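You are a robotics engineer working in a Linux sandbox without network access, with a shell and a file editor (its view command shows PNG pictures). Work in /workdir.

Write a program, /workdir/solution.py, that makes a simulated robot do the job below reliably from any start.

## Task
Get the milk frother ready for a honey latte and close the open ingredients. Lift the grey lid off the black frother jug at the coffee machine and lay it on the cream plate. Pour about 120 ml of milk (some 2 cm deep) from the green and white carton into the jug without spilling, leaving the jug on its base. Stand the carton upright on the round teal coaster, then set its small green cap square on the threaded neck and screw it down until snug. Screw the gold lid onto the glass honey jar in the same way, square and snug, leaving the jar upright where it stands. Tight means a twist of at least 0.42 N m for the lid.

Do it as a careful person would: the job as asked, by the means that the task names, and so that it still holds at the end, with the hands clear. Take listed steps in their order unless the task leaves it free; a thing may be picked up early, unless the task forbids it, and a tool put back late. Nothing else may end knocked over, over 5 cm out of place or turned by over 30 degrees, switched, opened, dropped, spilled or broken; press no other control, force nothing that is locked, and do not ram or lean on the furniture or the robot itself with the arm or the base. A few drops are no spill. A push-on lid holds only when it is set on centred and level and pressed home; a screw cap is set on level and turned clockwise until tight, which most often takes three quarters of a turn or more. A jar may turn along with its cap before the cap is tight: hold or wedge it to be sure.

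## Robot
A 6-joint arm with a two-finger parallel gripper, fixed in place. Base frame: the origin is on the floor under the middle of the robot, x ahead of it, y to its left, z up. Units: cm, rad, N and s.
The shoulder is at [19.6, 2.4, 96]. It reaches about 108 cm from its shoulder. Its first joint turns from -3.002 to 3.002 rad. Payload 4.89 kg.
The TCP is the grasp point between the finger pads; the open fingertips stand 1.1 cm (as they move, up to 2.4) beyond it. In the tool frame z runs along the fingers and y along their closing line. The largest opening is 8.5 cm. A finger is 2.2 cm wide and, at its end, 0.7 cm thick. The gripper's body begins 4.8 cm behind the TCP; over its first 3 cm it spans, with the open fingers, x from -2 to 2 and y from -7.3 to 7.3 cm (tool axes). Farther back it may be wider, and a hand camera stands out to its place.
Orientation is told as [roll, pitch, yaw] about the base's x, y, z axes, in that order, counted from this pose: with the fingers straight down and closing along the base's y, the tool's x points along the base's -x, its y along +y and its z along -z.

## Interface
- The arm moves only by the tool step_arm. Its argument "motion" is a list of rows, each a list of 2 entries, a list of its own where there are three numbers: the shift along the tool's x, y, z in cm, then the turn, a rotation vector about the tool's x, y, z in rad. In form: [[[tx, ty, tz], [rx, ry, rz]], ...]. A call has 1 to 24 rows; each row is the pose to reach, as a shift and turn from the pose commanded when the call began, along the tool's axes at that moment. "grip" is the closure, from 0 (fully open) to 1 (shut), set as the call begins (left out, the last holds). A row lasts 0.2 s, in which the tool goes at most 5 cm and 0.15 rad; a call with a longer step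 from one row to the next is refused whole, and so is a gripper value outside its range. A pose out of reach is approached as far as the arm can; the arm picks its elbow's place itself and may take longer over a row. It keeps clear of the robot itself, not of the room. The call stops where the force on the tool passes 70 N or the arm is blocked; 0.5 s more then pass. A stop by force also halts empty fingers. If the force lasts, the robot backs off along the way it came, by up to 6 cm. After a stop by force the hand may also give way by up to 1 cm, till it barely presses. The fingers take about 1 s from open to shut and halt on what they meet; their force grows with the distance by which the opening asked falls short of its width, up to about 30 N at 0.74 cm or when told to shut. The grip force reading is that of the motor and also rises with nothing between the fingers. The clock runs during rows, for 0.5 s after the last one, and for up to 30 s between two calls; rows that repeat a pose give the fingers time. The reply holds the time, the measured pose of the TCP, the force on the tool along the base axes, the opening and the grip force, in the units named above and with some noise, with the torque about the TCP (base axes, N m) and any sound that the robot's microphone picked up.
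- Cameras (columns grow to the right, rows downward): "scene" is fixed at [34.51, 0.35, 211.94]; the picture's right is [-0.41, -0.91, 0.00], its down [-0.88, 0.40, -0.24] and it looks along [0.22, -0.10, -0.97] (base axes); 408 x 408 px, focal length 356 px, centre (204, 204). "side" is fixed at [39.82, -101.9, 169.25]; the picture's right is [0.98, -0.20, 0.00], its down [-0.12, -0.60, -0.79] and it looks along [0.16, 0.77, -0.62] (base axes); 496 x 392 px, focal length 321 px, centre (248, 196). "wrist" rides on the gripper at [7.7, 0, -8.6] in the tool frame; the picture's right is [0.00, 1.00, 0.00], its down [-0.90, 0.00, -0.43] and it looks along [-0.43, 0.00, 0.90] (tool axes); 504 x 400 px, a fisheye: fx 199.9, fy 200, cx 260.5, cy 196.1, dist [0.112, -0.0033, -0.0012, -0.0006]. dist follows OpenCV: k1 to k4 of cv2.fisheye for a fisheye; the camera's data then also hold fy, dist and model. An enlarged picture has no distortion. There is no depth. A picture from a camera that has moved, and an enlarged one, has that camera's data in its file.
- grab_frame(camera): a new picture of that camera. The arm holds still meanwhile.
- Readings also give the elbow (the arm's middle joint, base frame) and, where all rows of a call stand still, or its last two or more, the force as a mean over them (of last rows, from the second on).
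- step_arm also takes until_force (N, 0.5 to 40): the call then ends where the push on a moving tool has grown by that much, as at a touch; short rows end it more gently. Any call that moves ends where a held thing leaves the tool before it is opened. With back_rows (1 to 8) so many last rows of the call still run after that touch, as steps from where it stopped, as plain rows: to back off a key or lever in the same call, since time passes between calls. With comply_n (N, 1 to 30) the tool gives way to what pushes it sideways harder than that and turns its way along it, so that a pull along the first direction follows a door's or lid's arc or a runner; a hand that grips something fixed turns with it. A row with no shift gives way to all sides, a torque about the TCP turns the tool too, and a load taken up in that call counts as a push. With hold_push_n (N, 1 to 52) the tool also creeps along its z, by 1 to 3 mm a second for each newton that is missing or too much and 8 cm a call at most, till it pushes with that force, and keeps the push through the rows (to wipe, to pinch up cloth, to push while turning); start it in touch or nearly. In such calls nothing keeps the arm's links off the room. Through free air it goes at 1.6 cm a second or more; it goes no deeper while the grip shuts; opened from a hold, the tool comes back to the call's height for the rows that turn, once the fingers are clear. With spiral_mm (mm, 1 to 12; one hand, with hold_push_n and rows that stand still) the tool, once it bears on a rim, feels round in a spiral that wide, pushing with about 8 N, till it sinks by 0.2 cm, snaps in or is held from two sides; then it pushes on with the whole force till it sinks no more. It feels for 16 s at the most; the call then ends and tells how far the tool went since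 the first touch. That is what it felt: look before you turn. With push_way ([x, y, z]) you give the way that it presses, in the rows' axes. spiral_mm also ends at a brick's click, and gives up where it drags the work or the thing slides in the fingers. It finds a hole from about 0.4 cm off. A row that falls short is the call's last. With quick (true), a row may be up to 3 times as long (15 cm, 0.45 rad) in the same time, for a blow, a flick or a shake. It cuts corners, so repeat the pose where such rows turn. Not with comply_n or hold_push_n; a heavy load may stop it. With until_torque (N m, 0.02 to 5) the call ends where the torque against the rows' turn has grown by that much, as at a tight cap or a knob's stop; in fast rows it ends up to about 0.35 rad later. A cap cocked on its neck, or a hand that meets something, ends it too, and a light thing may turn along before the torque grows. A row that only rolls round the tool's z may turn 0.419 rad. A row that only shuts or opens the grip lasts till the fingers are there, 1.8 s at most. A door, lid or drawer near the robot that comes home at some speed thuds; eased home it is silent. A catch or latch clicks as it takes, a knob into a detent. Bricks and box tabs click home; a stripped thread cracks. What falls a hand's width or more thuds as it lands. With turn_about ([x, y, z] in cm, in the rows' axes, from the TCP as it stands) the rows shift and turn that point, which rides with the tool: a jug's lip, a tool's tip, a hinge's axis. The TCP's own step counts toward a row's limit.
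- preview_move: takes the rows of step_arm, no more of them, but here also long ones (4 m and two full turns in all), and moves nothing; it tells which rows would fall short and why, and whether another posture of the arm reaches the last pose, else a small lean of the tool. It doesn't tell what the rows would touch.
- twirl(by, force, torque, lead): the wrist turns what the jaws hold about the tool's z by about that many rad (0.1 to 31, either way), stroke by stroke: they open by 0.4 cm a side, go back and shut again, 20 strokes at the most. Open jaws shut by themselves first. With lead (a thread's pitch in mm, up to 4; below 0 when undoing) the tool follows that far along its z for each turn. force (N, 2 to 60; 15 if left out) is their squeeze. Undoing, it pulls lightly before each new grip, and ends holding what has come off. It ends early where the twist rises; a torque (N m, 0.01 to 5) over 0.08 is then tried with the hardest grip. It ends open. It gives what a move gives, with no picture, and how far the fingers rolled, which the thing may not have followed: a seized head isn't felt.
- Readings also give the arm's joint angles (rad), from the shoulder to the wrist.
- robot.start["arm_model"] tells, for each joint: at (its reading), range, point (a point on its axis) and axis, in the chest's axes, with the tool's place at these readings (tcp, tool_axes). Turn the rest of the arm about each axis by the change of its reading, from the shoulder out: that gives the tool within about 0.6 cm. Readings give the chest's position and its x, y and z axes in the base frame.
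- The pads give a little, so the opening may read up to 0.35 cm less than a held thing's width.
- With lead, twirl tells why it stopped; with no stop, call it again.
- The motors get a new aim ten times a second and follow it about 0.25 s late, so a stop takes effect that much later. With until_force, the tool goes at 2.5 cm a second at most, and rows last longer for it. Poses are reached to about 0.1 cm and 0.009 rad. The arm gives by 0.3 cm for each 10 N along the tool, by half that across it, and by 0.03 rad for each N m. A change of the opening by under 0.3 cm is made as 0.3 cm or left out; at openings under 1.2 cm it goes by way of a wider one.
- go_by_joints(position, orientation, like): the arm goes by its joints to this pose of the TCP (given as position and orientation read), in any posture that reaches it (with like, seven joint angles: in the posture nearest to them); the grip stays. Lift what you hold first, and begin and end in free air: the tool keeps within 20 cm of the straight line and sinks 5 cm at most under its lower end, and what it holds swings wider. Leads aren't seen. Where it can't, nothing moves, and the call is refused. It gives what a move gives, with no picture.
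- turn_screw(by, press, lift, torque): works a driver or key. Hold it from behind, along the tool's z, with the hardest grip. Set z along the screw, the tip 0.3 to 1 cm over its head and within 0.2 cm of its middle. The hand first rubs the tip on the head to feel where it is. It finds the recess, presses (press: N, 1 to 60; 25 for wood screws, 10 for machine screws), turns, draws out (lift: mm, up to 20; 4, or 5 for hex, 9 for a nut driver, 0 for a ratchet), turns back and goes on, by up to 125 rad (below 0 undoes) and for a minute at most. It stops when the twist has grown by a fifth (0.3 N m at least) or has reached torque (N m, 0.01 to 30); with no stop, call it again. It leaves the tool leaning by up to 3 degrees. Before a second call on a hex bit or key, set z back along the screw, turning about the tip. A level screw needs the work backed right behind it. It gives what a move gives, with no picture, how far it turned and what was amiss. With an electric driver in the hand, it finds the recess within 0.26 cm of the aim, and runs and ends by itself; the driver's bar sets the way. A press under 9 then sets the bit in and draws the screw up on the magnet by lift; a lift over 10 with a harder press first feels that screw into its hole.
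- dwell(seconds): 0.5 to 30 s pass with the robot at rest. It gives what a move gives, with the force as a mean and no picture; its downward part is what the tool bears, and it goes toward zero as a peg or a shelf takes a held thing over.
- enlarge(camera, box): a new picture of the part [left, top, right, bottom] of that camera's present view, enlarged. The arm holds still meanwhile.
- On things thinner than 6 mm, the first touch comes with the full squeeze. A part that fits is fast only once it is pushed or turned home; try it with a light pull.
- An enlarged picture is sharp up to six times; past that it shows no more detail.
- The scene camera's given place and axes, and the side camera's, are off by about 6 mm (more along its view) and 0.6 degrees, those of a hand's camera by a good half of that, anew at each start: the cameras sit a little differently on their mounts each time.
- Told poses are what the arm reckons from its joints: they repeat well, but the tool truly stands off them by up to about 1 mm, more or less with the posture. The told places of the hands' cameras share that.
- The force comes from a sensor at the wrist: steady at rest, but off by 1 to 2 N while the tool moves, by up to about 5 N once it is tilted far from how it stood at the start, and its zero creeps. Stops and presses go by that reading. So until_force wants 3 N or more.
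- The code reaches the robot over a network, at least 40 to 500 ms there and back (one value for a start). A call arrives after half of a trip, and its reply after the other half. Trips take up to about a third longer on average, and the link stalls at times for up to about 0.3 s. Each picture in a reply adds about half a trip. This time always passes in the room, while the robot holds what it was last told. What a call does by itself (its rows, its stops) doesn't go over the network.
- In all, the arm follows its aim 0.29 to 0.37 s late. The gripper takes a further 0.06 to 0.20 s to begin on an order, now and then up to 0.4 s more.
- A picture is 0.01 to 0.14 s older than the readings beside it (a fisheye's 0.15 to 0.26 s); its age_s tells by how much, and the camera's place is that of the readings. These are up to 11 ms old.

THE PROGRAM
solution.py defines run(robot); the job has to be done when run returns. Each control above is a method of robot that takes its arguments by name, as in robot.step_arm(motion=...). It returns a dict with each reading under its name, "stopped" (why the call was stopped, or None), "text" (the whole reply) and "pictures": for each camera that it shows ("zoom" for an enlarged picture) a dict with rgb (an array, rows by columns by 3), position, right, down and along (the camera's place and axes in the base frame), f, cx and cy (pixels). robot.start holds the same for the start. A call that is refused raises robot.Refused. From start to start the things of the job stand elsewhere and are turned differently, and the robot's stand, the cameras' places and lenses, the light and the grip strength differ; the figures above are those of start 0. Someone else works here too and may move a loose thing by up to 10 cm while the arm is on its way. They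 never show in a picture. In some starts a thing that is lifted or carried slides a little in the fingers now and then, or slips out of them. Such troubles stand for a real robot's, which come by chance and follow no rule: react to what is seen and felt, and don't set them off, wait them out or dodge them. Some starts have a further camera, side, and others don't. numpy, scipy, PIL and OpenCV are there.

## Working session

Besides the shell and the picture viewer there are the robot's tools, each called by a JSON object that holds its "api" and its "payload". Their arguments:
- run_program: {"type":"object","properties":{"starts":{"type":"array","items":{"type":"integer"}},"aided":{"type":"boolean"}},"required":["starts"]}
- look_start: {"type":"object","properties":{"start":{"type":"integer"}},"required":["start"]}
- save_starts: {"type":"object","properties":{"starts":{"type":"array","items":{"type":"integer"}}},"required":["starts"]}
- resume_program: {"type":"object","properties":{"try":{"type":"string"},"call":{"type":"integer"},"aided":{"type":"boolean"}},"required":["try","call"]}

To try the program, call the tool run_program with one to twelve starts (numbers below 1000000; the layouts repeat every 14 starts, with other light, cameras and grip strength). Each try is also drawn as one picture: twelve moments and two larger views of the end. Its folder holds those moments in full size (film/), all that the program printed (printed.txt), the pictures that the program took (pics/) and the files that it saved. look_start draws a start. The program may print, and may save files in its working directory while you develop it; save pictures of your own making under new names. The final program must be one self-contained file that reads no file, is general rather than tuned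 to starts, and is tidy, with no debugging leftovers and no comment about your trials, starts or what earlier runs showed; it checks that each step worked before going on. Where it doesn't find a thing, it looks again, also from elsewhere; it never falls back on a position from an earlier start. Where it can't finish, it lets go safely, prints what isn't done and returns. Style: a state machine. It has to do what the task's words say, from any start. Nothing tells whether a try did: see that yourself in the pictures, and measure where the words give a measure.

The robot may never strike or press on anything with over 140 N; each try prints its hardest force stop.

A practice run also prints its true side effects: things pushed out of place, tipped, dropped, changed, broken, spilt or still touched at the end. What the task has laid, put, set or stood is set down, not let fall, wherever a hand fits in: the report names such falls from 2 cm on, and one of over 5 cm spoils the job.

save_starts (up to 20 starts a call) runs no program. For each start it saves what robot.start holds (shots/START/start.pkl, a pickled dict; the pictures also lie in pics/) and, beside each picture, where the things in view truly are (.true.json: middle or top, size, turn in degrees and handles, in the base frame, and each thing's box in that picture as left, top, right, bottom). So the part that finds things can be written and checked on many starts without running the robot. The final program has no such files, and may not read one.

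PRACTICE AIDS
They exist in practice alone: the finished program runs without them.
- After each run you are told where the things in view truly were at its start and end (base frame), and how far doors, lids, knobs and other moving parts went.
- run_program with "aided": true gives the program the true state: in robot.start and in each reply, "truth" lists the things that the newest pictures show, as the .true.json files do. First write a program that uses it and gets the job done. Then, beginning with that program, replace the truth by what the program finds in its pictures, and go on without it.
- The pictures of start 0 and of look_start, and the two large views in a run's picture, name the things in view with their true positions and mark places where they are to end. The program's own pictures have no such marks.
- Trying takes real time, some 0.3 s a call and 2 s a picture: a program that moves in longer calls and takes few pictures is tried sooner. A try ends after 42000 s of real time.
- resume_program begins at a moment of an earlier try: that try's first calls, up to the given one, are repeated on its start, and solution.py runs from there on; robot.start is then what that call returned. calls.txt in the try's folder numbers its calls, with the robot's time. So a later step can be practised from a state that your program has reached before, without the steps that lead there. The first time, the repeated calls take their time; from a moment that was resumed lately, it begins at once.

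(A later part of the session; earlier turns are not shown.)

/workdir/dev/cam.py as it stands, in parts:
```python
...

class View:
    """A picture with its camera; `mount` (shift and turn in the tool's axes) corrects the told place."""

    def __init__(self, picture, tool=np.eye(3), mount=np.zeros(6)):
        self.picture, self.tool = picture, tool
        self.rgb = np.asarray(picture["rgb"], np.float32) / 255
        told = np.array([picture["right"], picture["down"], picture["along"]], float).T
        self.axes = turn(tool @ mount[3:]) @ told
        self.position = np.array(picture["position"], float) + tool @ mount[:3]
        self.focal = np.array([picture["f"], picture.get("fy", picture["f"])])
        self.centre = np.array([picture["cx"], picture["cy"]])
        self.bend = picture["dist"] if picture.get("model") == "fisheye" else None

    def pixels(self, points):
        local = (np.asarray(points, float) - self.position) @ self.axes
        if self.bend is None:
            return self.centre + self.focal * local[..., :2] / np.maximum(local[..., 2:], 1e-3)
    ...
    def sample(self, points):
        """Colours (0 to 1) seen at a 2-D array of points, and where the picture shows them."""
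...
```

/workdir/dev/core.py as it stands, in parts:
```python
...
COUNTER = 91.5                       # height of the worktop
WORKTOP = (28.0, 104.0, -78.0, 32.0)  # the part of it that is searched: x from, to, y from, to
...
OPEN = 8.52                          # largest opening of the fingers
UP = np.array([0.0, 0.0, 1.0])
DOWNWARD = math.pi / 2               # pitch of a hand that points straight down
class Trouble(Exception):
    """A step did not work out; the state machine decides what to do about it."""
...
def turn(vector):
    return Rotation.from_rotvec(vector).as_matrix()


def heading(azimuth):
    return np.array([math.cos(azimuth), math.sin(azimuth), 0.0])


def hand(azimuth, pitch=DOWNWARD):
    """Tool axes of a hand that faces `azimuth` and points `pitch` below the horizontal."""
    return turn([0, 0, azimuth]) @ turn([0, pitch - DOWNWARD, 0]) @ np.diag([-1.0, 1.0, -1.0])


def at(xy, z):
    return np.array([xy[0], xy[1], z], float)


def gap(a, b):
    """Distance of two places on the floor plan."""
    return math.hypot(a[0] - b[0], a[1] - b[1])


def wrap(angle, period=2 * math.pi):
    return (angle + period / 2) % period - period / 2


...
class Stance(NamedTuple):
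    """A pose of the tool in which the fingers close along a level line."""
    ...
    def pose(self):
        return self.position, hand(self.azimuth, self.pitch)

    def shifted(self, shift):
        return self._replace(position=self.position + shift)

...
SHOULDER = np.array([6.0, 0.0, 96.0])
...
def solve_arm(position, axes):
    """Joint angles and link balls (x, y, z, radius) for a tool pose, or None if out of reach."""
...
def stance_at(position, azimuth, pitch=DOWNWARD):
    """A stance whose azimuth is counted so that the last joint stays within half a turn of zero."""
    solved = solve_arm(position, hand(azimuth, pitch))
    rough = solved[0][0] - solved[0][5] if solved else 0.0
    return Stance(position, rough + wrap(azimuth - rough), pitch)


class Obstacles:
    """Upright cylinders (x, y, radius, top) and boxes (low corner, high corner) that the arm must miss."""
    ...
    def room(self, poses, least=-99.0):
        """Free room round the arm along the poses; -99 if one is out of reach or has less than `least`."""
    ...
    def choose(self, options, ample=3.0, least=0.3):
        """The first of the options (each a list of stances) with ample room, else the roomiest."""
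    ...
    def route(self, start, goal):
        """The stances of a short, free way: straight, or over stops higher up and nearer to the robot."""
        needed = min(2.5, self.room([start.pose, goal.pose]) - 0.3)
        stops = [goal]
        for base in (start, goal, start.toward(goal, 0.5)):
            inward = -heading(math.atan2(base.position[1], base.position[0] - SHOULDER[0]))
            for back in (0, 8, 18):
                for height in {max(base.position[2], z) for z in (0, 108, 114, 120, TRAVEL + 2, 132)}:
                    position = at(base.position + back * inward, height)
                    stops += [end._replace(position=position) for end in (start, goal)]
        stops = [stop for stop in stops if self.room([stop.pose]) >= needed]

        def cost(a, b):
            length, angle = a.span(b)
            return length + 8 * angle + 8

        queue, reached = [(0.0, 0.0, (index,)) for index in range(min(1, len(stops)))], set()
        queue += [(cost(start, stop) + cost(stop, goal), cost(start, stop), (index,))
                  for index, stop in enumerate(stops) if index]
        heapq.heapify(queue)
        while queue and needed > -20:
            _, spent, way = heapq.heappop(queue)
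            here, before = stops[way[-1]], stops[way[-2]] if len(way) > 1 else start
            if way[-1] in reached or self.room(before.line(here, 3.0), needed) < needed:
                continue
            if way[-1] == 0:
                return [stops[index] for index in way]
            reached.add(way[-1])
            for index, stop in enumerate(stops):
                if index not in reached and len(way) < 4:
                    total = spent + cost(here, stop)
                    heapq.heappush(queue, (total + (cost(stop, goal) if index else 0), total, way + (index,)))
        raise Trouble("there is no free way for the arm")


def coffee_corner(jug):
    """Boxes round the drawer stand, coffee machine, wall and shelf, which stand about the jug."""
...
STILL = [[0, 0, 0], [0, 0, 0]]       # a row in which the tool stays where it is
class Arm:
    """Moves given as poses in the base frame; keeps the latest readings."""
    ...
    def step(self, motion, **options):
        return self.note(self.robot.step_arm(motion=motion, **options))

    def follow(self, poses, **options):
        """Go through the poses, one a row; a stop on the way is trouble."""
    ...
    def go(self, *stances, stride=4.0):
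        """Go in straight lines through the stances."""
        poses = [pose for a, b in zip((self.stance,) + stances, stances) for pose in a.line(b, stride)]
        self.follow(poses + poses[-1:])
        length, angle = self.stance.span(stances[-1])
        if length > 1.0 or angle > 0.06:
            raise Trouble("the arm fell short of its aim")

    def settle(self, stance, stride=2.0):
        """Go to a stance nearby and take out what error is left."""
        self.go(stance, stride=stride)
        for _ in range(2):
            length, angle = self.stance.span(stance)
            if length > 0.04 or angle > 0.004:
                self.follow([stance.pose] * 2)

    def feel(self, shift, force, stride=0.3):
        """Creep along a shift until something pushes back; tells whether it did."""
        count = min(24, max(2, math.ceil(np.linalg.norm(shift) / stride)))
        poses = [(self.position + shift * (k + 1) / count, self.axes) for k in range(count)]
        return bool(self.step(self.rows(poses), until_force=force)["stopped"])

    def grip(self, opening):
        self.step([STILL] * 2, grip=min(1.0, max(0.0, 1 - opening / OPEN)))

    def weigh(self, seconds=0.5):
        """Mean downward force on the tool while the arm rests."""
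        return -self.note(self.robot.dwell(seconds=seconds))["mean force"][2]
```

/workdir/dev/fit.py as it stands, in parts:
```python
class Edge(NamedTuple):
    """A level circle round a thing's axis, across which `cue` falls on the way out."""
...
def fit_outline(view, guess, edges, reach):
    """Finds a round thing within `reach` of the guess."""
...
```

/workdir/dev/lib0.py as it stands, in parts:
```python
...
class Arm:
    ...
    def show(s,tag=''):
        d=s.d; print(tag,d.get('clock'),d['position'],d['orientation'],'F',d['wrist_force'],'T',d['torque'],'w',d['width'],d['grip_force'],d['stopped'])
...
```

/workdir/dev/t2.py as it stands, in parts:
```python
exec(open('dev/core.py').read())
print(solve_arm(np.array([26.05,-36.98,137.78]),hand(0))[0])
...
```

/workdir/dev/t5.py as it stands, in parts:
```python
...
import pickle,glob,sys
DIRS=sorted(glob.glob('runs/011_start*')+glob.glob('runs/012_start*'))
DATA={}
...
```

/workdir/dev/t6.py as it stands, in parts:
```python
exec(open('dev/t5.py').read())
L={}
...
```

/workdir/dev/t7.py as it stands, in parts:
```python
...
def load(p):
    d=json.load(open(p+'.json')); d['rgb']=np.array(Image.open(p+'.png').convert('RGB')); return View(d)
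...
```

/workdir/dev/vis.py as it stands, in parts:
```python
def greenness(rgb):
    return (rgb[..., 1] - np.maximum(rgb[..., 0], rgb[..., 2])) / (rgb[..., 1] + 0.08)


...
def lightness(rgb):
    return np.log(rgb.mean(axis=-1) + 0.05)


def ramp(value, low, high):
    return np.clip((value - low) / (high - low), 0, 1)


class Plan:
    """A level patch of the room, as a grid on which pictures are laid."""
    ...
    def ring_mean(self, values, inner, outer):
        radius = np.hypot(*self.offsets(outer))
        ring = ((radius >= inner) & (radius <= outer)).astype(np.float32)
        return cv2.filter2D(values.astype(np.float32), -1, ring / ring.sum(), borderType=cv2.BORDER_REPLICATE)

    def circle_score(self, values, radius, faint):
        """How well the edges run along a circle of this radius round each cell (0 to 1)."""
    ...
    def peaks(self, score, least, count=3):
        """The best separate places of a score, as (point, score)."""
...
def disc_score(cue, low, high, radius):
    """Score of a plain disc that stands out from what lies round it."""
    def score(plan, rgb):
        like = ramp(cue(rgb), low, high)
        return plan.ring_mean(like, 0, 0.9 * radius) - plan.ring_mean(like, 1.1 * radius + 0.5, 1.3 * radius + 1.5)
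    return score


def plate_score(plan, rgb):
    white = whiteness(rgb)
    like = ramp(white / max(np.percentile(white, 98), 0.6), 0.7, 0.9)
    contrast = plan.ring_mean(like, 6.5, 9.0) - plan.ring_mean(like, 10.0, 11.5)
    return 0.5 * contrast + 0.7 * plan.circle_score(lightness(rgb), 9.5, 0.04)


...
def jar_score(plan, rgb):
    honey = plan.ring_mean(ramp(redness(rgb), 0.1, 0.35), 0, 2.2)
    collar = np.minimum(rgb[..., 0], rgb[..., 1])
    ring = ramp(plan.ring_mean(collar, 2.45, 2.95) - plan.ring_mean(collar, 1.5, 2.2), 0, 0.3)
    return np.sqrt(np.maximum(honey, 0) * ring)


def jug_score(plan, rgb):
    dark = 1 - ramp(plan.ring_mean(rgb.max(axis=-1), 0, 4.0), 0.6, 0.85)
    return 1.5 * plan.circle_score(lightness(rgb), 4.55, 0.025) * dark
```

```bash
cd /workdir; python - <<'EOF'
s=open('dev/core.py').read()
a=s.index('        needed = min(2.5, self.room([start.pose'); b=s.index('        stops = [goal]')
s=s[:a]+'''        needed = min(2.8, max(self.room([start.pose]), 0.0), self.room([goal.pose])) - 0.3
        if needed < -0.5:
            raise Trouble("there is no room for the hand")
'''+s[b:]
a=s.index('        queue, reached = '); b=s.index('            _, spent, way')
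s=s[:a]+'''        def extend(way, here, spent):
            for index, stop in enumerate(stops):
                total = spent + cost(here, stop)
                heapq.heappush(queue, (total + (cost(stop, goal) if index else 0), total, way + (index,)))

        queue, reached = [], set()
        extend((), start, 0.0)
        while queue:
'''+s[b:]
a=s.index('            for index, stop in enumerate(stops):\n                if index not in reached'); b=s.index('        raise Trouble("there is no free way')
s=s[:a]+'            extend(way, here, spent)\n'+s[b:]
open('dev/core.py','w').write(s)

s=open('dev/cam.py').read()
a=s.index('class View'); b=s.index('        self.focal')
s=s[:a]+'''class View:
    """A picture with its camera, whose told place is corrected by `shift`."""

    def __init__(self, picture, shift=0.0):
        self.picture = picture
        self.rgb = np.asarray(picture["rgb"], np.float32) / 255
        self.axes = np.array([picture["right"], picture["down"], picture["along"]], float).T
        self.position = np.array(picture["position"], float) + shift
'''+s[b:]
open('dev/cam.py','w').write(s)
s=open('dev/t5.py').read()
s=s.replace("DIRS=sorted","_V=View\ndef View(p,ax=np.eye(3),m=np.zeros(6)): return _V(p,ax@m[:3])\nDIRS=sorted",1)
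open('dev/t5.py','w').write(s)

s=open('dev/vis.py').read()
a=s.index('def jug_score')
s=s[:a]+'''def jug_score(plan, rgb):
    light = lightness(rgb)
    dark = 1 - ramp(plan.ring_mean(rgb.max(axis=-1), 0, 4.0), 0.6, 0.85)
    contrast = plan.ring_mean(light, 3.0, 4.2) - plan.ring_mean(light, 4.9, 5.6)
    return plan.circle_score(light, 4.55, 0.012) * dark + 0.6 * np.clip(contrast, -0.25, 0.15)


'''
s=s.replace('''    return np.log(rgb.mean(axis=-1) + 0.05)
''','''    return 0.5 * np.log(rgb.mean(axis=-1) + 0.05)


def yellowness(rgb):
    return rgb[..., :2].min(axis=-1)


def vivid_green(rgb):
    return 2 * (rgb[..., 1] - np.maximum(rgb[..., 0], rgb[..., 2]))


def lack_of(cue):
    return lambda rgb: -cue(rgb)
''').replace('plan.circle_score(lightness(rgb), 9.5, 0.04)','plan.circle_score(lightness(rgb), 9.4, 0.02)').replace('''    collar = np.minimum(rgb[..., 0], rgb[..., 1])
''','''    collar = yellowness(rgb)
''')
open('dev/vis.py','w').write(s)
s=open('dev/fit.py').read()
open('dev/fit.py','w').write(s.rstrip()+'''


def square_yaw(view, centre, half):
    """Turn of the green, level square round `centre`, within a quarter turn."""
    yaws = np.arange(0, math.pi / 2, 0.01)
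    along = np.linspace(-0.8 * half, 0.8 * half, 15)[:, None]
    score = np.zeros(len(yaws))
    for side in range(4):
        out = np.array([heading(yaw + side * math.pi / 2) for yaw in yaws])[:, None]
        for beyond in (-0.3, -0.15, 0.15, 0.3):
            rgb, _ = view.sample(centre + (half + beyond) * out + along * np.cross(UP, out))
            score -= np.sign(beyond) * ramp(greenness(rgb), 0, 0.3).mean(axis=1)
    return yaws[ndimage.gaussian_filter1d(score, 3, mode="wrap").argmax()]


''')
EOF
cat > dev/things.py <<'EOF'
# ---------------------------------------------------------------- the things

class Kind(NamedTuple):
    """How a thing looks. Its place is the point of its axis at the height of its main outline."""
    level: float                     # height of that point where the thing is first found
    radius: float                    # of the upright cylinder that holds the thing
    rise: float                      # of its top over that point
    edges: list
    score: Callable = None           # finds it in a picture laid on a Plan
    cell: float = 0.25
    sunk: float = 0.0                # how far that Plan lies under the point


KINDS = {
    "carton": Kind(COUNTER + 23.3, 4.9, 0.4, [Edge(1.6, -1.03, whiteness, 0, 2.2), Edge(1.06, 0, whiteness, 2.75),
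                                              Edge(0.935, 0, lack_of(whiteness), 0, 0.9)], carton_score, 0.3, 1.4),
    "jar": Kind(COUNTER + 8.4, 3.6, 1.8, [Edge(2.99, 0, yellowness), Edge(2.68, 0, lack_of(yellowness), 1.2)],
                jar_score, 0.25, -0.3),
    "gold lid": Kind(COUNTER + 1.5, 3.1, 0, [Edge(2.98, 0, yellowness)], disc_score(goldness, 0.15, 0.3, 3.05), 0.3),
    "cap": Kind(COUNTER + 1.0, 1.4, 0.1, [Edge(1.29, 0, vivid_green, 1.7), Edge(1.35, -0.95, vivid_green, 0, 1.3)],
                disc_score(greenness, 0.08, 0.22, 1.35), 0.25, 0.1),
    "plate": Kind(COUNTER + 1.9, 9.5, 0.4, [Edge(9.45, 0, whiteness)], plate_score, 0.5),
    "coaster": Kind(COUNTER + 0.8, 5.0, 0, [Edge(5.0, 0, tealness, 1.6), Edge(5.0, -0.8, tealness, 0, 1.5)],
                    disc_score(tealness, 0.1, 0.3, 5.0), 0.4),
    "jug lid": Kind(COUNTER + 25.5, 4.6, 2.9, [Edge(4.58, 0, lightness), Edge(1.22, 2.65, lack_of(lightness), 0.9)],
                    jug_score),
    "jug": Kind(COUNTER + 25.3, 5.3, 0, [Edge(4.45, 0, lightness, 0, 2.6), Edge(4.2, 0, lack_of(lightness), 1.0)]),
}
SURE = 0.65                          # share of an outline that has to show for a thing to count as seen


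def candidates(name, views, bounds, level):
    """Likely places of a thing, as (point, score): what the two best of the views agree on."""
    kind = KINDS[name]
    plan = Plan(bounds, level - kind.sunk, kind.cell)
    scores = []
    for view in views:
        rgb, shown = view.sample(plan.points)
        rgb[~shown] = 0.25
        scores.append(kind.score(plan, rgb) * shown)
    return [(at(point, level), score) for point, score in plan.peaks(np.sort(scores, axis=0)[-2:].mean(axis=0), 0.25)]


def around(place, reach):
    return place[0] - reach, place[0] + reach, place[1] - reach, place[1] + reach


class Eyes:
    """The wrist camera."""

    def __init__(self, arm):
        self.arm = arm
        self.mount = np.zeros(3)     # how far it truly sits from its told place, in the tool's axes
        self.lens = View(arm.robot.start["pictures"]["wrist"])
        self.lens_pose = arm.position, arm.axes

    def view(self):
        return View(self.arm.robot.grab_frame(camera="wrist")["pictures"]["wrist"], self.arm.axes @ self.mount)

    def zoom(self, middle, radius):
        position, axes = self.lens_pose
        box = self.lens.box(position + axes @ (self.arm.axes.T @ (middle - self.arm.position) - self.mount), radius)
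        return View(self.arm.robot.enlarge(camera="wrist", box=box)["pictures"]["zoom"], self.arm.axes @ self.mount)

    def measure(self, guess, edges, reach=1.2):
        size = max(edge.radius for edge in edges)
        return fit_outline(self.zoom(guess, 1.1 * size + reach), guess, edges, reach)

    def calibrate(self, shots, guess, edges):
        """Sets the mount so that (picture, tool axes) taken at several turns of the hand agree on one thing."""
        mount = self.mount.copy()
        for _ in range(3):
            views = [View(picture, axes @ mount) for picture, axes in shots]
            fits = [fit_outline(view, guess, edges, 1.4) for view in views]
            model = np.vstack([np.c_[np.eye(2), -axes[:2, :2]] for _, axes in shots])
            seen = np.hstack([fit.centre[:2] for fit in fits])
            solved = np.linalg.lstsq(model, seen, rcond=None)[0]
            mount += np.r_[solved[2:], np.mean([fit.growth * (view.position[2] - guess[2])
                                                for fit, view in zip(fits, views)])]
            guess = at(solved, guess[2])
        if min(fit.support for fit in fits) < SURE or abs(model @ solved - seen).max() > 0.12:
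            raise Trouble("the views from several sides don't agree")
        self.mount = mount
        return guess


EOF
cat > dev/milk.py <<'EOF'
# ---------------------------------------------------------------- milk

DOSE = 120.0                         # ml
MILK_WEIGHT = 0.0101                 # N for each ml
JUG_BORE, JUG_DEPTH = 4.17, 11.95
CARTON_HALF, CARTON_BODY, CARTON_HEIGHT, SPOUT_BORE, CARTON_TARE = 3.45, 21.8, 23.3, 0.94, 0.3


def retained(tilt):
    """Milk (ml) that stays under the lip of the carton at this tilt."""
    heights = np.linspace(0, CARTON_BODY, 100)
    dry = SPOUT_BORE - (CARTON_HEIGHT - heights) / math.tan(tilt)
    inside = CARTON_HALF - 0.05
    return np.clip(inside - dry, 0, 2 * inside).mean() * CARTON_BODY * 2 * inside


def tilt_for(volume):
    tilts = np.radians(np.arange(45.0, 100.0, 0.25))
    return float(np.interp(-volume, [-retained(tilt) for tilt in tilts], tilts))


def milk_in_jug(view, rim):
    """Milk (ml) in the jug, from where its surface meets the far wall."""
    depths = np.arange(6.0, JUG_DEPTH + 1.0, 0.03)
    away = math.atan2(*(rim - view.position)[1::-1])
    spokes = np.array([heading(away + angle) for angle in np.linspace(-0.5, 0.5, 41)])
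    rgb, _ = view.sample(rim + JUG_BORE * spokes[:, None] - depths[:, None] * UP)
    change = abs(ndimage.gaussian_filter1d(lightness(rgb), 2.5, axis=1, order=1))
    depth = depths[(change / (change + 0.01)).mean(axis=0).argmax()]
    return math.pi * JUG_BORE ** 2 * (JUG_DEPTH - depth)


EOF
cat > dev/job.py <<'EOF'
# ---------------------------------------------------------------- the job

LOOKOUTS = ([((50, -42, 134), 0.0), ((56, -22, 134), 0.0), ((56, 0, 134), 0.0), ((66, 4, 130), 1.4)],
            [((60, 0, 128), -1.2), ((66, -20, 126), 0.6), ((44, -16, 130), -1.4), ((52, -46, 126), -0.9)])
AZIMUTHS = np.arange(0, 2 * math.pi, math.pi / 16)
KNOB_PITCH, KNOB_WIDTH = math.radians(60), 2.55
CARTON_PITCH, CARTON_WIDTH, CARTON_GRASP = math.radians(27), 6.45, 12.0


class Closure(NamedTuple):
    """A screw top and what it goes on."""
    name: str
    vessel: str
    width: float
    hold: float                      # height of the TCP over its lower edge
    mouth: float                     # of the vessel's rim over the vessel's place
    entry: float                     # how far it slips over the rim before the thread takes
    push: float
    snug: float                      # N m


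CAP = Closure("cap", "carton", 2.7, 2.6, 0.0, 0.5, 12.0, 0.15)
GOLD_LID = Closure("gold lid", "jar", 6.05, 2.2, 1.4, 0.83, 18.0, 0.16)


class Job:
    """The state machine: each state is a method that does one step, checks it and names the next state."""

    def __init__(self, robot):
        self.arm = Arm(robot)
        self.eyes = Eyes(self.arm)
        self.places = {}
        self.held, self.load = None, ()
        self.milk = 0.0

    # ------------------------------------------------------------ getting about

    def obstacles(self, *ignored):
        posts = [[place[0], place[1], KINDS[name].radius, place[2] + KINDS[name].rise]
                 for name, place in self.places.items() if name not in ignored and name != self.held]
        boxes = coffee_corner(self.places["jug"]) if "jug" in self.places else []
        return Obstacles(posts, boxes, self.arm.opening, self.load)

    def travel(self, goal):
        self.arm.go(*self.obstacles().route(self.arm.stance, goal))

    def facings(self, azimuth=None):
        """All azimuths, the nearest to this one (or to the present one) first."""
        azimuth = self.arm.stance.azimuth if azimuth is None else azimuth
        return sorted(azimuth + wrap(AZIMUTHS), key=lambda other: abs(other - azimuth))

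    def hover(self, target, height, lead=0.0, facing=None):
        """Go to a place with a good view: about `height` over the target and `lead` beyond it."""
        facings = self.facings(facing)
        pitch = self.arm.stance.pitch if self.held == "jug lid" else DOWNWARD
        trials = sorted((abs(short) + abs(lower) + 4 * abs(azimuth - facings[0]), azimuth, short, lower)
                        for azimuth in facings for short in (-4, 0, 4, 8, 12, 16, 20) for lower in (-8, -4, 0, 4, 8)
                        if height - lower >= 5)
        options = ([stance_at(target + (lead - short) * heading(azimuth) + (height - lower) * UP, azimuth, pitch)]
                   for _, azimuth, short, lower in trials)
        self.travel(self.obstacles().choose(options)[0])

    # ------------------------------------------------------------ finding things

    def survey(self, names):
        """Look over the whole worktop for these things, from further places if one doesn't show."""
        views = []
        for lookouts in LOOKOUTS:
            for position, azimuth in lookouts:
                pitch = self.arm.stance.pitch if self.held == "jug lid" else DOWNWARD
                self.travel(stance_at(np.array(position, float), azimuth, pitch))
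                views.append(self.eyes.view())
            for name in list(names):
                kind = KINDS[name]
                level = self.places[name][2] if name in self.places else kind.level
                found = candidates(name, views[3:4] if name == "jug lid" else views, WORKTOP, level)
                fits = [(score, max((fit_outline(view, point, kind.edges, 1.5) for view in views),
                                    key=lambda fit: fit.support)) for point, score in found]
                score, fit = max(fits, key=lambda pair: pair[0] + pair[1].support, default=(0.0, None))
                if fit and score + fit.support > 1.1:
                    self.places[name] = fit.centre
                    names.remove(name)
            if not names:
                return
        raise Trouble("not found: " + ", ".join(names))

    def review(self, view):
        """Follow the loose things that this view shows to have been moved."""
        for name in ("carton", "jar", "plate", "coaster", "gold lid", "cap"):
            place, edges = self.places[name], KINDS[name].edges
            if name != self.held and fit_outline(view, place, edges, 1.0).support < SURE:
                for point, score in candidates(name, [view], around(place, 13 + KINDS[name].radius), place[2]):
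                    fit = fit_outline(view, point, edges, 1.5)
                    if score > 0.7 and fit.support > 0.8 and gap(fit.centre, place) < 13:
                        self.places[name] = fit.centre
                        break

    def spot(self, name):
        """Measure a thing from here, searching round where it was; tells whether it was seen."""
        kind = KINDS[name]
        view = self.eyes.view()
        self.review(view)
        guesses = [self.places[name]]
        if kind.score:
            guesses += [point for point, _ in candidates(name, [view], around(guesses[0], 15), guesses[0][2])]
        for guess in guesses:
            fit = self.eyes.measure(guess, kind.edges, 1.5)
            if fit.support > SURE:
                self.places[name] = fit.centre
                return True
        return False

    def locate(self, name, height, lead=0.0, facing=None):
        """Measure a thing from close by; where it doesn't show, look from other sides and then everywhere."""
        misses = 0
        for _ in range(7):
            place = self.places[name]
            self.hover(place, height + 6 * (misses % 3), lead, facing)
            if self.spot(name):
                if gap(place, self.places[name]) < 2.5:
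                    return self.places[name]
                continue
            misses += 1
            facing = self.arm.stance.azimuth + 2.0
            if misses == 3 and KINDS[name].score:
                self.survey([name])
        raise Trouble(f"the {name} can't be seen")

    def confirm(self, name):
        """A last look before touching a thing: it has to be where it was."""
        fit = self.eyes.measure(self.places[name], KINDS[name].edges)
        if fit.support < SURE:
            raise Trouble(f"the {name} is no longer where it was")
        self.places[name] = fit.centre
        return fit.centre

    # ------------------------------------------------------------ holding things

    def grasp(self, name, width, balls):
        """Shut the fingers on a thing, which fills these balls (x, y, z, radius; base frame)."""
        self.arm.grip(0)
        if abs(self.arm.opening - width) > 0.5:
            self.arm.grip(min(OPEN, width + 2.5))
            raise Trouble(f"the fingers missed the {name}")
        balls = np.array(balls)
        self.held, self.width = name, self.arm.opening
        self.load = np.c_[(balls[:, :3] - self.arm.position) @ self.arm.axes, balls[:, 3]]
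        self.in_hand = self.arm.axes.T @ (self.places[name] - self.arm.position)

    def held_place(self):
        return self.arm.position + self.arm.axes @ self.in_hand

    def check_hold(self):
        if abs(self.arm.opening - self.width) > 0.6:
            raise Trouble(f"the {self.held} has left the fingers")

    def release(self, opening=OPEN):
        self.places[self.held] = self.held_place()
        self.held, self.load = None, ()
        self.arm.grip(opening)

    def set_down(self, drop, force):
        """Lower the held thing, which is about `drop` over what it is to stand on, until it bears."""
        self.arm.go(self.arm.stance.shifted((2.0 - drop) * UP), stride=2.0)
        if not self.arm.feel(-3.5 * UP, force, 0.25):
            raise Trouble(f"the {self.held} found no footing")

    # ------------------------------------------------------------ states

    def find_things(self):
        self.survey([name for name, kind in KINDS.items() if kind.score])
        self.places["jug"] = at(self.places["jug lid"], KINDS["jug"].level)
        return self.calibrate_camera

    def calibrate_camera(self):
        """The carton's neck, seen at several turns of the hand, tells where the camera truly sits."""
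        neck = self.locate("carton", 9.0)
        inward = -heading(math.atan2(neck[1], neck[0] - SHOULDER[0]))
        spots = [neck + back * inward + height * UP for back in (0, 2, 4, 6, 8) for height in (6.5, 5.0)]
        turns = (-2.1, 0.0, 2.1) if self.arm.joints[5] > 0 else (2.1, 0.0, -2.1)
        stances = self.obstacles("carton").choose(
            [[Stance(spot, solve_arm(spot, hand(0))[0][0] + angle) for angle in turns]
             for spot in spots if solve_arm(spot, hand(0))])
        shots = []
        for stance in stances:
            self.travel(stance)
            shots.append((self.eyes.zoom(neck, 3.0).picture, self.arm.axes))
        self.places["carton"] = self.eyes.calibrate(shots, neck, KINDS["carton"].edges)
        return self.take_jug_lid

    def take_jug_lid(self):
        self.arm.grip(5.5)
        lid = self.locate("jug lid", 9.0, -4.0, 0.8)
        self.places["jug"] = at(lid, KINDS["jug"].level)
        grasps = (stance_at(lid + 3.1 * UP, azimuth, KNOB_PITCH) for azimuth in self.facings(0.5))
        above, grasp = self.obstacles("jug lid", "jug").choose([grasp.shifted(5 * UP), grasp] for grasp in grasps)
        self.travel(above)
        self.arm.settle(grasp)
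        self.grasp("jug lid", KNOB_WIDTH, [np.r_[lid + 2.8 * heading(k * math.pi / 3) + UP, 2.2] for k in range(6)])
        self.arm.go(above, stride=1.5)
        self.check_hold()
        return self.lay_jug_lid

    def lay_jug_lid(self):
        plate = self.places["plate"]
        outward = math.atan2(plate[1], plate[0] - SHOULDER[0])
        plate = self.locate("plate", 22.0, 0.0, outward)
        rests = (stance_at(at(plate, COUNTER + 4.4), azimuth, KNOB_PITCH) for azimuth in self.facings())
        above, _ = self.obstacles("plate").choose([rest.shifted(7 * UP), rest] for rest in rests)
        self.travel(above)
        self.check_hold()
        self.eyes.view()
        self.set_down(7.0, 4.0)
        self.release(5.5)
        self.arm.go(above, stride=2.0)
        self.eyes.view()
        return self.take_carton

    def take_carton(self):
        self.arm.grip(OPEN)
        neck = self.locate("carton", 9.0)
        yaw = square_yaw(self.eyes.zoom(neck, 7.0), neck - (CARTON_HEIGHT - CARTON_BODY) * UP, CARTON_HALF)
        outward = math.atan2(neck[1], neck[0] - SHOULDER[0])
        faces = sorted(yaw + np.arange(4) * math.pi / 2, key=lambda azimuth: abs(wrap(azimuth - outward)))
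        foot = neck - CARTON_HEIGHT * UP
        grasps = [stance_at(foot + CARTON_GRASP * UP - 0.6 * heading(face), face, CARTON_PITCH) for face in faces]
        before, grasp, lifted = self.obstacles("carton").choose(
            [[grasp.shifted(-9 * grasp.pose[1][:, 2]), grasp, grasp.shifted(6 * UP)] for grasp in grasps], ample=2.0)
        self.travel(before)
        self.eyes.view()
        self.arm.settle(grasp)
        empty_hand = self.arm.weigh()
        self.grasp("carton", CARTON_WIDTH, [np.r_[foot + height * UP, 4.9] for height in (3.5, 9, 14.5, 20)])
        self.eyes.view()
        self.arm.go(lifted, stride=1.5)
        self.in_carton = (self.arm.weigh() - empty_hand - CARTON_TARE) / MILK_WEIGHT
        self.check_hold()
        return self.pour

    def pouring_pose(self, tilt):
        """Tool pose with the carton tipped toward the jug's middle, its lip low but its shoulder off the rim."""
        upright = hand(0, CARTON_PITCH)
        lip = self.in_hand + upright.T @ [0, SPOUT_BORE, 0]
        axes = turn([-tilt, 0, 0]) @ upright
        steep, early = max(tilt, 0.9), max(0.0, 1 - tilt / 0.9)
        height = 0.9 + (CARTON_HALF - SPOUT_BORE + 3.7 * max(math.cos(steep), 0)) / math.sin(steep)
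        return self.places["jug"] + [0, -0.8 - 10 * early, height + 5 * early] - axes @ lip, axes

    def tip(self, start, end, swing):
        count = math.ceil(abs(end - start) / swing)
        return [self.pouring_pose(tilt) for tilt in np.linspace(start, end, count + 1)[1:]]

    def pour(self):
        wanted = DOSE - self.milk
        ready, tilt = tilt_for(self.in_carton + 90), tilt_for(self.in_carton - wanted - 140)
        if self.obstacles("jug").room(self.tip(0, tilt, 0.2)) < 0.3:
            raise Trouble("there is no room to pour")
        self.travel(stance_at(self.pouring_pose(0)[0], 0.0, CARTON_PITCH))
        self.check_hold()
        self.eyes.view()
        self.arm.follow(self.tip(0, ready, 0.09))
        self.arm.follow(self.tip(ready, tilt, 0.1))
        begun = self.arm.reply["clock"]
        log = []
        for _ in range(30):
            weight = self.arm.weigh()
            log.append((self.arm.reply["clock"], weight))
            if len(log) > 2:
                rate = (log[-3][1] - log[-1][1]) / (log[-1][0] - log[-3][0]) / MILK_WEIGHT
                poured = (log[0][1] - weight) / MILK_WEIGHT + (log[0][0] - begun) * (log[0][1] - log[2][1]) / (log[2][0] - log[0][0]) / MILK_WEIGHT
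                if poured + 1.8 * rate > wanted or rate < 2:
                    break
        self.log = ready, tilt, begun, log
        self.arm.follow(self.tip(tilt, ready, 0.13) + self.tip(ready, 0, 0.09))
        self.check_hold()
        return self.stand_carton

    def stand_carton(self):
        coaster = self.places["coaster"]
        outward = math.atan2(coaster[1], coaster[0] - SHOULDER[0])
        rests = (stance_at(coaster + CARTON_GRASP * UP - 0.6 * heading(azimuth), azimuth, CARTON_PITCH)
                 for azimuth in self.facings(outward))
        above, rest, clear = self.obstacles("coaster").choose(
            [rest.shifted(7 * UP), rest, rest.shifted(-9 * rest.pose[1][:, 2])] for rest in rests)
        self.travel(above.shifted(14 * heading(above.azimuth + math.pi / 2) - 5 * heading(above.azimuth) + 5 * UP))
        self.eyes.view()
        self.travel(above)
        self.check_hold()
        self.set_down(7.0, 5.0)
        self.release()
        self.places["carton"][2] = coaster[2] + CARTON_HEIGHT
        self.arm.go(clear, stride=2.0)
        self.eyes.view()
        return self.check_milk

    def check_milk(self):
        rim = self.locate("jug", 7.0, -1.0, 1.2)
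        self.milk = milk_in_jug(self.eyes.zoom(rim - 4 * UP, 6.0), rim)
        return self.take_cap

    def take_top(self, top):
        self.arm.grip(top.width + 2.4)
        place = self.locate(top.name, 20.0)
        grasps = (stance_at(at(place, COUNTER + top.hold), azimuth) for azimuth in self.facings())
        above, grasp = self.obstacles(top.name).choose([grasp.shifted(5 * UP), grasp] for grasp in grasps)
        self.travel(above)
        place = self.confirm(top.name)
        self.arm.settle(grasp._replace(position=at(place, grasp.position[2])))
        self.grasp(top.name, top.width, [np.r_[place, top.width / 2]])
        self.eyes.zoom(self.held_place(), top.width / 2 + 1)
        self.arm.go(above, stride=1.5)
        self.check_hold()

    def screw_top(self, top):
        place = self.places[top.vessel]
        inward = math.atan2(place[1], place[0] - SHOULDER[0]) + 2.5
        place = self.locate(top.vessel, top.mouth + top.hold + 3.5, top.width + 0.5, inward)
        self.check_hold()
        self.eyes.zoom(self.held_place(), top.width / 2 + 1)
        on_rim = place + (top.mouth + top.hold) * UP
        first = solve_arm(on_rim, hand(0))[0][0] + 2.85
        stance = Stance(on_rim - hand(first) @ (self.in_hand * [1, 0, 0]) + 0.7 * UP, first)
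        self.arm.go(stance.shifted(1.0 * UP))
        self.arm.settle(stance)
        if not self.arm.feel(-2.2 * UP, 4.0, 0.15):
            raise Trouble(f"the {top.name} met nothing")
        if on_rim[2] - self.arm.position[2] < 0.6 * top.entry:
            self.arm.step([STILL] * 3, hold_push_n=8, spiral_mm=3)
        if on_rim[2] - self.arm.position[2] < 0.6 * top.entry:
            raise Trouble(f"the {top.name} doesn't go over the neck")
        self.arm.step([STILL] * 3, hold_push_n=top.push)
        while self.arm.joints[5] < 2.75:
            count = min(24, int((2.95 - self.arm.joints[5]) / 0.1))
            twist = max(0.0, self.arm.reply["torque"][2])
            if self.arm.step([[[0, 0, 0], [0, 0, 0.1 * (k + 1)]] for k in range(count)], hold_push_n=top.push,
                             until_torque=max(0.03, top.snug - twist))["stopped"]:
                break
        self.release(top.width + 1.5)
        self.arm.go(self.arm.stance.shifted(3.2 * UP), stride=1.5)

    def take_cap(self):
        self.take_top(CAP)
        return self.screw_cap

    def screw_cap(self):
        self.screw_top(CAP)
        self.eyes.zoom(self.places["cap"], 3.0)
        return self.take_gold_lid

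    def take_gold_lid(self):
        self.take_top(GOLD_LID)
        return self.screw_gold_lid

    def screw_gold_lid(self):
        self.screw_top(GOLD_LID)
        return self.tighten_gold_lid

    def tighten_gold_lid(self):
        """Pressing the fingertips on the lid holds the jar on the worktop while they turn the lid."""
        self.arm.grip(4.25)
        self.arm.settle(self.arm.stance._replace(azimuth=self.arm.stance.azimuth + 1.0))
        if not self.arm.feel(-3.0 * UP, 6.0, 0.2):
            raise Trouble("the fingertips missed the gold lid")
        self.arm.step([STILL] * 8, hold_push_n=50)
        for _ in range(4):
            self.arm.step([[[0, 0, 0], [0, 0, 0.02 * (k + 1)]] for k in range(5)], hold_push_n=50)
            if self.arm.reply["torque"][2] > 0.5:
                break
        self.arm.go(self.arm.stance.shifted(5 * UP), stride=1.0)
        self.eyes.zoom(self.places["gold lid"], 4.5)
        return self.withdraw

    def withdraw(self):
        self.travel(stance_at(np.array([45.0, -15.0, 132.0]), 0.0))

    def run(self):
        state = self.find_things
        while state:
            state = state()


def run(robot):
    Job(robot).run()
EOF
cat > dev/debug.py <<'EOF'


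# ======== dev only
import pickle, traceback, inspect, time
class Spy:
    def __init__(s, robot):
        s._r=robot; s.start=robot.start; s.Refused=robot.Refused; s.truth={}; s.rec=[]; s.state='-'; s.n=0; s.job=None; s._t(robot.start)
    def _t(s,d):
        for t in d.get('truth',[]):
            n=t['name']
            if n=='lid': n='gold' if max(t['size'])>4 else 'cap'
            s.truth[n]=t
    def __getattr__(s,name):
        f=getattr(s._r,name)
        def call(**k):
            d=f(**k); s.n+=1; s._t(d)
            e=dict(n=s.n,state=s.state,call=name,by=[x.function for x in inspect.stack()[1:5]],args=k,reply={a:b for a,b in d.items() if a not in('truth','pictures')},truth={n:s.truth[n] for n in TN.values() if n in s.truth})
            if name in('grab_frame','enlarge'):
                p=dict(list(d['pictures'].values())[0]); p['rgb']=cv2.imencode('.png',p['rgb'])[1]; e['pic']=p; a=s.job.arm; e['tcp']=a.position; e['axes']=a.axes; e['mount']=s.job.eyes.mount.copy(); e['places']={a:b.copy() for a,b in s.job.places.items()}
            s.rec.append(e); return d
        return call
TN={'carton':'milk carton','jar':'preserve jar','gold lid':'gold','cap':'cap','plate':'side plate','coaster':'coaster','jug lid':'frother lid','jug':'frother jug'}
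LOG=[]
def log(*a): LOG.append(' '.join(str(x) for x in a))
def spy_on(job,spy):
    import functools
    def wrapst(n):
        f=getattr(job,n)
        @functools.wraps(f)
        def g():
            spy.state=n; t=time.process_time()
            try: return f()
            except Exception as e:
                log('  !!',n,repr(e),'@',[(x.name,x.lineno) for x in traceback.extract_tb(e.__traceback__)][1:4]); print('!!',n,str(e)[:90]); raise
            finally:
                err=' '.join('%s %.2f'%(k,gap(p,spy.truth[TN[k]]['centre'])) for k,p in job.places.items() if TN[k] in spy.truth and k!=job.held and gap(p,spy.truth[TN[k]]['centre'])>0.3)
                log(n,'call',spy.n,'t %.0f'%job.arm.reply['clock'],'cpu %.1f'%(time.process_time()-t),err)
        setattr(job,n,g)
    for n in STATES: 
        if hasattr(job,n): wrapst(n)
STATES='find_things calibrate_camera take_jug_lid lay_jug_lid take_carton pour stand_carton check_milk take_cap screw_cap take_gold_lid screw_gold_lid tighten_gold_lid withdraw'.split()
def run(robot):
    spy=Spy(robot); job=Job(spy); spy.job=job; spy_on(job,spy)
    try: job.run()
    except Exception as e: log(traceback.format_exc())
    print('milk %.0f carton %.0f t %.0f'%(job.milk,getattr(job,'in_carton',0),job.arm.reply['clock']))
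    open('log.txt','w').write('\n'.join(LOG)+'\n'); pickle.dump(dict(rec=spy.rec,pour=getattr(job,'log',None),in_carton=getattr(job,'in_carton',0),milk=job.milk),open('rec.pkl','wb'))
EOF
cat > dev/build.sh <<'EOF'
cd /workdir/dev; cat core.py cam.py vis.py fit.py things.py milk.py job.py > ../solution.py
for f in "$@"; do cat $f.py >> ../solution.py; done
cd ..; python -c "import solution" && wc -l solution.py
EOF
sh dev/build.sh debug
cat > dev/tplan.py <<'EOF'
import sys,time,pickle; sys.path.insert(0,'/workdir')
from solution import *
L=pickle.load(open('dev/layouts.pkl','rb'))
for k,l in sorted(L.items()):
    job=Job.__new__(Job); job.held=None; job.load=(); job.arm=type('A',(),{'opening':8.5})()
    job.places={n:at(l[m],KINDS[n].level) for n,m in {'carton':'carton','jar':'jar','gold lid':'gold','cap':'cap','plate':'plate','coaster':'coaster','jug':'jug'}.items()}
    neck=job.places['carton']; foot=neck-CARTON_HEIGHT*UP; out=[]
    for face in math.radians(l['yaw'])+np.arange(4)*math.pi/2:
        g=stance_at(foot+12*UP-.6*heading(face),face,CARTON_PITCH); ps=[g.shifted(-9*g.pose[1][:,2]).pose,g.pose,g.shifted(6*UP).pose]
        r=job.obstacles('carton').room(ps)
        if r>-90: out.append('%4.0f: %4.1f q%s'%(math.degrees(wrap(face)),r,solve_arm(*ps[0])[0].round(1)))
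    print(k,*out)
EOF
python dev/tplan.py
```

```text
1087 solution.py
0   87:  8.2 q[-1.   0.6  1.   0.6  1.  -2.8]  -93:  7.8 q[-0.1  0.2  1.9  2.2  2.7  1.5]   -3: 10.4 q[-1.3 -0.4  2.5  2.8  0.6 -0.9]
1 -157:  1.7 q[-0.2  0.7  0.9  0.6  2.1  2.8]  -67:  5.8 q[-0.  -0.1  2.4  3.   2.5  0.8]   23: 11.9 q[-1.4 -0.4  2.3  1.4  0.5 -2.1]
2  -83:  9.2 q[-0.2  0.2  2.1  2.8  2.6  1. ]    7:  6.3 q[-1.3 -0.2  2.4  2.4  0.5 -1.3]   97:  6.4 q[-1.   0.9  0.6  0.4  1.1 -2.9]
3 -120:  5.1 q[0.1 0.2 1.7 1.  2.4 2.6]   60: 13.1 q[-1.3 -0.1  2.   0.9  0.9 -2.7]
4   -4:  7.1 q[-0.6  0.1  2.3  3.4  1.1 -0.2]   86:  2.1 q[-0.7  0.8  0.8  0.7  0.8 -2.6]  -94: -5.2 q[0.1 0.6 1.2 1.5 2.6 1.9]
5  -19:  8.3 q[-0.8 -0.   2.4  3.4  1.2 -0.2]   71: 10.6 q[-1.   0.6  1.1  0.8  0.8 -2.6] -109:  3.2 q[-0.1  0.5  1.3  1.4  2.6  2.1]
6   24:  9.2 q[-1.5 -0.6  2.4  1.2  0.6 -2.2]  114:  9.8 q[-0.8  0.5  1.2  0.6  1.2 -3. ] -156:  6.8 q[-0.1  0.7  1.   0.6  2.1  2.9]  -66:  5.9 q[ 0.1 -0.1  2.4  2.7  2.6  1. ]
7 -126:  6.1 q[0.  0.3 1.5 1.  2.4 2.6]  -36:  8.9 q[-0.5 -0.7  2.8  3.1  1.7  0.1]   54:  9.1 q[-1.3 -0.1  2.   1.   0.8 -2.6]
8 -110:  5.1 q[-0.   0.2  1.8  1.4  2.6  2.2]   70:  7.7 q[-1.2  0.2  1.6  0.9  0.9 -2.8]
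9 -106: -1.9 q[-0.   0.4  1.5  1.4  2.6  2.1]  -16:  8.9 q[-0.9 -0.3  2.6  3.3  1.  -0.3]   74:  6.9 q[-1.   0.4  1.4  0.9  0.8 -2.7]
10   18: 10.7 q[-1.9 -0.4  2.2  0.9  0.8 -2.6] -162: 10.5 q[-0.4  0.4  1.4  0.8  2.2  2.8]  -72:  9.5 q[-0.3 -0.4  2.6  3.   2.4  0.6]
11  -37:  0.3 q[-0.3  0.3  2.   3.4  1.9  0.2]   53:  8.5 q[-0.9  0.5  1.4  1.5  0.5 -2. ]
12  -34:  3.8 q[ 0.3 -0.1  2.5  3.3  2.3  0.5]   56:  6.8 q[-0.9 -0.2  2.1  1.4  0.6 -2.2] -124: -5.2 q[0.2 0.7 0.9 0.7 2.2 2.7]
13    3: 13.5 q[-1.9 -0.4  2.2  1.2  0.6 -2.3] -177:  6.2 q[-0.6  0.6  1.1  0.7  2.2  2.8]  -87:  9.8 q[-0.5 -0.2  2.5  3.1  2.5  0.7]
```

{"api": "run_program", "payload": {"starts": [0,3,4,11], "aided": true}}

```text
start 0: the program ran to its end; ended at 204 s after 93 calls; force stops 0; side effects: milk/cap is still touched; picture: runs/013_start0/film.png
truly, at the start (base frame, cm): frother lid middle [72.0, 19.2, 118.0], turned 0.0 degrees; side plate middle [82.9, -35.3, 92.6], turned 76.0 degrees; milk carton middle [56.1, -22.1, 103.1], turned 87.0 degrees; frother jug middle [72.0, 19.2, 110.5], turned 0.0 degrees; coaster middle [44.7, -56.6, 91.9], turned 118.0 degrees; preserve jar middle [80.0, -14.9, 96.4], turned -137.0 degrees
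truly, at the end (base frame, cm): frother lid middle [82.9, -35.3, 93.8], turned -9.0 degrees; side plate middle [82.9, -35.3, 92.6], turned 76.0 degrees; milk carton middle [44.8, -56.5, 104.0], turned 34.0 degrees; frother jug middle [72.0, 19.2, 110.5], turned 0.0 degrees; coaster middle [44.7, -56.6, 91.9], turned 118.0 degrees; preserve jar middle [80.0, -14.9, 96.4], turned -137.0 degrees; lid middle [44.6, -56.4, 116.1], turned 27.0 degrees
truly, parts that move: coffee machine lid turns from 0 (shut) to 80 (open) degrees: -0 at the start, -0 to -0 on the way, -0 at the end; brew button slides from 0 (shut) to 2 (open) mm: -0 at the start, -0 to -0 on the way, -0 at the end; cup size dial turns from -50 (shut) to 50 (open) degrees: -0 at the start, -0 to -0 on the way, 0 at the end; pod drawer slides from 0 (shut) to 240 (open) mm: 0.1 at the start, 0.1 to 0.1 on the way, 0.1 at the end; frother button slides from 0 (shut) to 2 (open) mm: -0 at the start, -0 to -0 on the way, -0 at the end
!! screw_cap the cap doesn't go over the neck
milk 156 carton 829 t 204

start 3: the program ran to its end; ended at 257 s after 136 calls; force stops 0; side effects: milk broken; picture: runs/013_start3/film.png
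truly, at the start (base frame, cm): frother lid middle [72.0, 24.2, 118.0], turned 0.0 degrees; side plate middle [80.3, -29.2, 92.6], turned -160.0 degrees; milk carton middle [43.2, -9.0, 103.1], turned -120.0 degrees; frother jug middle [72.0, 24.2, 110.5], turned 0.0 degrees; coaster middle [49.1, -39.4, 91.9], turned 168.0 degrees; preserve jar middle [65.2, -8.7, 96.4], turned 15.0 degrees
truly, at the end (base frame, cm): frother lid middle [80.1, -29.1, 93.8], turned -50.0 degrees; side plate middle [80.3, -29.2, 92.6], turned -160.0 degrees; milk carton middle [48.8, -39.3, 103.9], turned 130.0 degrees; frother jug middle [72.0, 24.2, 110.5], turned 0.0 degrees; coaster middle [49.1, -39.4, 91.9], turned 167.0 degrees; preserve jar middle [65.3, -8.7, 96.4], turned 6.0 degrees; lid middle [65.3, -8.7, 100.9], turned 29.0 degrees; frother button middle [66.9, 24.2, 101.8], slid to -0.0 (shut 0.0, open 0.2); coffee pod middle [67.3, 22.9, 94.2], turned -99.0 degrees; milk frother base middle [72.0, 24.2, 102.0], turned -90.0 degrees; coffee pod middle [72.6, 22.8, 94.2], turned -94.0 degrees; lid middle [48.8, -39.3, 115.4], turned 170.0 degrees; coffee pod middle [67.3, 28.9, 94.2], turned -95.0 degrees; coffee pod middle [72.6, 29.0, 94.2], turned -100.0 degrees; milk frother base cord middle [90.3, 25.8, 99.8]; pod drawer middle [77.7, 31.6, 93.3], slid to 0.01 (shut 0.0, open 24.0)
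truly, parts that move: frother button slides from 0 (shut) to 2 (open) mm: -0 at the start, -0 to -0 on the way, -0 at the end; coffee machine lid turns from 0 (shut) to 80 (open) degrees: -0 at the start, -0 to -0 on the way, -0 at the end; brew button slides from 0 (shut) to 2 (open) mm: -0 at the start, -0 to -0 on the way, -0 at the end; cup size dial turns from -50 (shut) to 50 (open) degrees: -0 at the start, -0 to -0 on the way, 0 at the end; wash program dial turns from -90 (shut) to 45 (open) degrees: -90 at the start, -90 to -90 on the way, -90 at the end; coffee corner top drawer slides from 0 (shut) to 420 (open) mm: 0 at the start, 0 to 0 on the way, 0 at the end; pod drawer slides from 0 (shut) to 240 (open) mm: 0.1 at the start, 0.1 to 0.1 on the way, 0.1 at the end
!! tighten_gold_lid the arm was stopped: stopped in row 6: the held thing left the tool; the commanded pose is
milk 145 carton 803 t 257

start 4: the program ran to its end; ended at 100 s after 51 calls; force stops 0; side effects: milk broken; picture: runs/013_start4/film.png
truly, at the start (base frame, cm): frother lid middle [72.0, 14.2, 118.0], turned 0.0 degrees; side plate middle [89.5, -40.9, 92.6], turned -176.0 degrees; milk carton middle [73.5, -9.4, 103.1], turned -4.0 degrees; frother jug middle [72.0, 14.2, 110.5], turned 0.0 degrees; coaster middle [46.3, -53.3, 91.9], turned 105.0 degrees; preserve jar middle [84.7, -15.1, 96.4], turned -86.0 degrees
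truly, at the end (base frame, cm): frother lid middle [89.5, -40.9, 93.8], turned -55.0 degrees; side plate middle [89.5, -40.9, 92.6], turned -177.0 degrees; milk carton middle [73.5, -9.4, 103.1], turned -4.0 degrees; frother jug middle [72.0, 14.2, 110.5], turned 0.0 degrees; coaster middle [46.3, -53.3, 91.9], turned 105.0 degrees; preserve jar middle [84.7, -15.1, 96.4], turned -86.0 degrees; milk frother base middle [72.0, 14.2, 102.0], turned -90.0 degrees; lid middle [48.0, -5.0, 92.2], turned 0.0 degrees; milk frother base cord middle [90.3, 15.8, 99.8]; pod drawer middle [77.7, 21.6, 93.3], slid to 0.01 (shut 0.0, open 24.0); pod drawer stand middle [81.5, 21.6, 95.4], turned -90.0 degrees; lid middle [50.0, -35.0, 92.0], turned 0.0 degrees; frother plug middle [102.3, 13.5, 103.5], turned -90.0 degrees; pod coffee machine middle [82.4, 27.9, 112.8], turned -90.0 degrees; coffee corner top drawer middle [55.8, 15.1, 75.5], slid to 0.0 (shut 0.0, open 42.0); brew button middle [86.0, 23.7, 126.3], slid to -0.0 (shut 0.0, open 0.2)
truly, parts that move: coffee machine lid turns from 0 (shut) to 80 (open) degrees: -0 at the start, -0 to -0 on the way, -0 at the end; brew button slides from 0 (shut) to 2 (open) mm: -0 at the start, -0 to -0 on the way, -0 at the end; cup size dial turns from -50 (shut) to 50 (open) degrees: -0 at the start, -0 to -0 on the way, -0 at the end; pod drawer slides from 0 (shut) to 240 (open) mm: 0.1 at the start, 0.1 to 0.1 on the way, 0.1 at the end; frother button slides from 0 (shut) to 2 (open) mm: -0 at the start, -0 to -0 on the way, -0 at the end; coffee corner top drawer slides from 0 (shut) to 420 (open) mm: 0 at the start, 0 to 0 on the way, 0 at the end
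!! take_carton the fingers missed the carton
milk 0 carton 0 t 100

start 11: the program ran to its end; ended at 246 s after 137 calls; force stops 0; side effects: jam/cap is still touched; picture: runs/013_start11/film.png
truly, at the start (base frame, cm): frother lid middle [72.0, 24.2, 118.0], turned 0.0 degrees; side plate middle [84.9, -35.7, 92.6], turned -30.0 degrees; milk carton middle [77.6, -16.6, 103.1], turned -127.0 degrees; frother jug middle [72.0, 24.2, 110.5], turned 0.0 degrees; coaster middle [52.4, -44.1, 91.9], turned 154.0 degrees; preserve jar middle [61.7, 1.9, 96.4], turned 35.0 degrees
truly, at the end (base frame, cm): frother lid middle [85.0, -35.7, 93.8], turned -52.0 degrees; side plate middle [84.9, -35.7, 92.6], turned -30.0 degrees; milk carton middle [52.6, -44.1, 103.9], turned 127.0 degrees; frother jug middle [72.0, 24.2, 110.5], turned 0.0 degrees; coaster middle [52.4, -44.1, 91.9], turned 153.0 degrees; preserve jar middle [61.6, 1.9, 96.4], turned 34.0 degrees; lid middle [61.6, 1.9, 100.9], turned 51.0 degrees; coffee pod middle [67.3, 22.9, 94.2], turned -99.0 degrees; milk frother base middle [72.0, 24.2, 102.0], turned -90.0 degrees; coffee pod middle [67.3, 28.9, 94.2], turned -95.0 degrees; pod drawer middle [77.7, 31.6, 93.3], slid to 0.01 (shut 0.0, open 24.0); coffee corner top drawer middle [55.8, 25.1, 75.5], slid to 0.0 (shut 0.0, open 42.0); pod drawer stand middle [81.5, 31.6, 95.4], turned -90.0 degrees; milk frother base cord middle [90.3, 25.8, 99.8]; wash program dial middle [33.7, -17.0, 82.7], turned to -90.0 degrees (shut -90.0, open 45.0); pod coffee machine middle [82.3, 37.9, 112.8], turned -90.0 degrees
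truly, parts that move: coffee machine lid turns from 0 (shut) to 80 (open) degrees: -0 at the start, -0 to -0 on the way, -0 at the end; brew button slides from 0 (shut) to 2 (open) mm: -0 at the start, -0 to -0 on the way, -0 at the end; cup size dial turns from -50 (shut) to 50 (open) degrees: -0 at the start, -0 to -0 on the way, 0 at the end; pod drawer slides from 0 (shut) to 240 (open) mm: 0.1 at the start, 0.1 to 0.1 on the way, 0.1 at the end; frother button slides from 0 (shut) to 2 (open) mm: -0 at the start, -0 to -0 on the way, -0 at the end; wash program dial turns from -90 (shut) to 45 (open) degrees: -90 at the start, -90 to -90 on the way, -90 at the end; coffee corner top drawer slides from 0 (shut) to 420 (open) mm: 0 at the start, 0 to 0 on the way, 0 at the end
!! tighten_gold_lid the arm was stopped: stopped in row 8: the held thing left the tool; the commanded pose is
milk 163 carton 820 t 246
```

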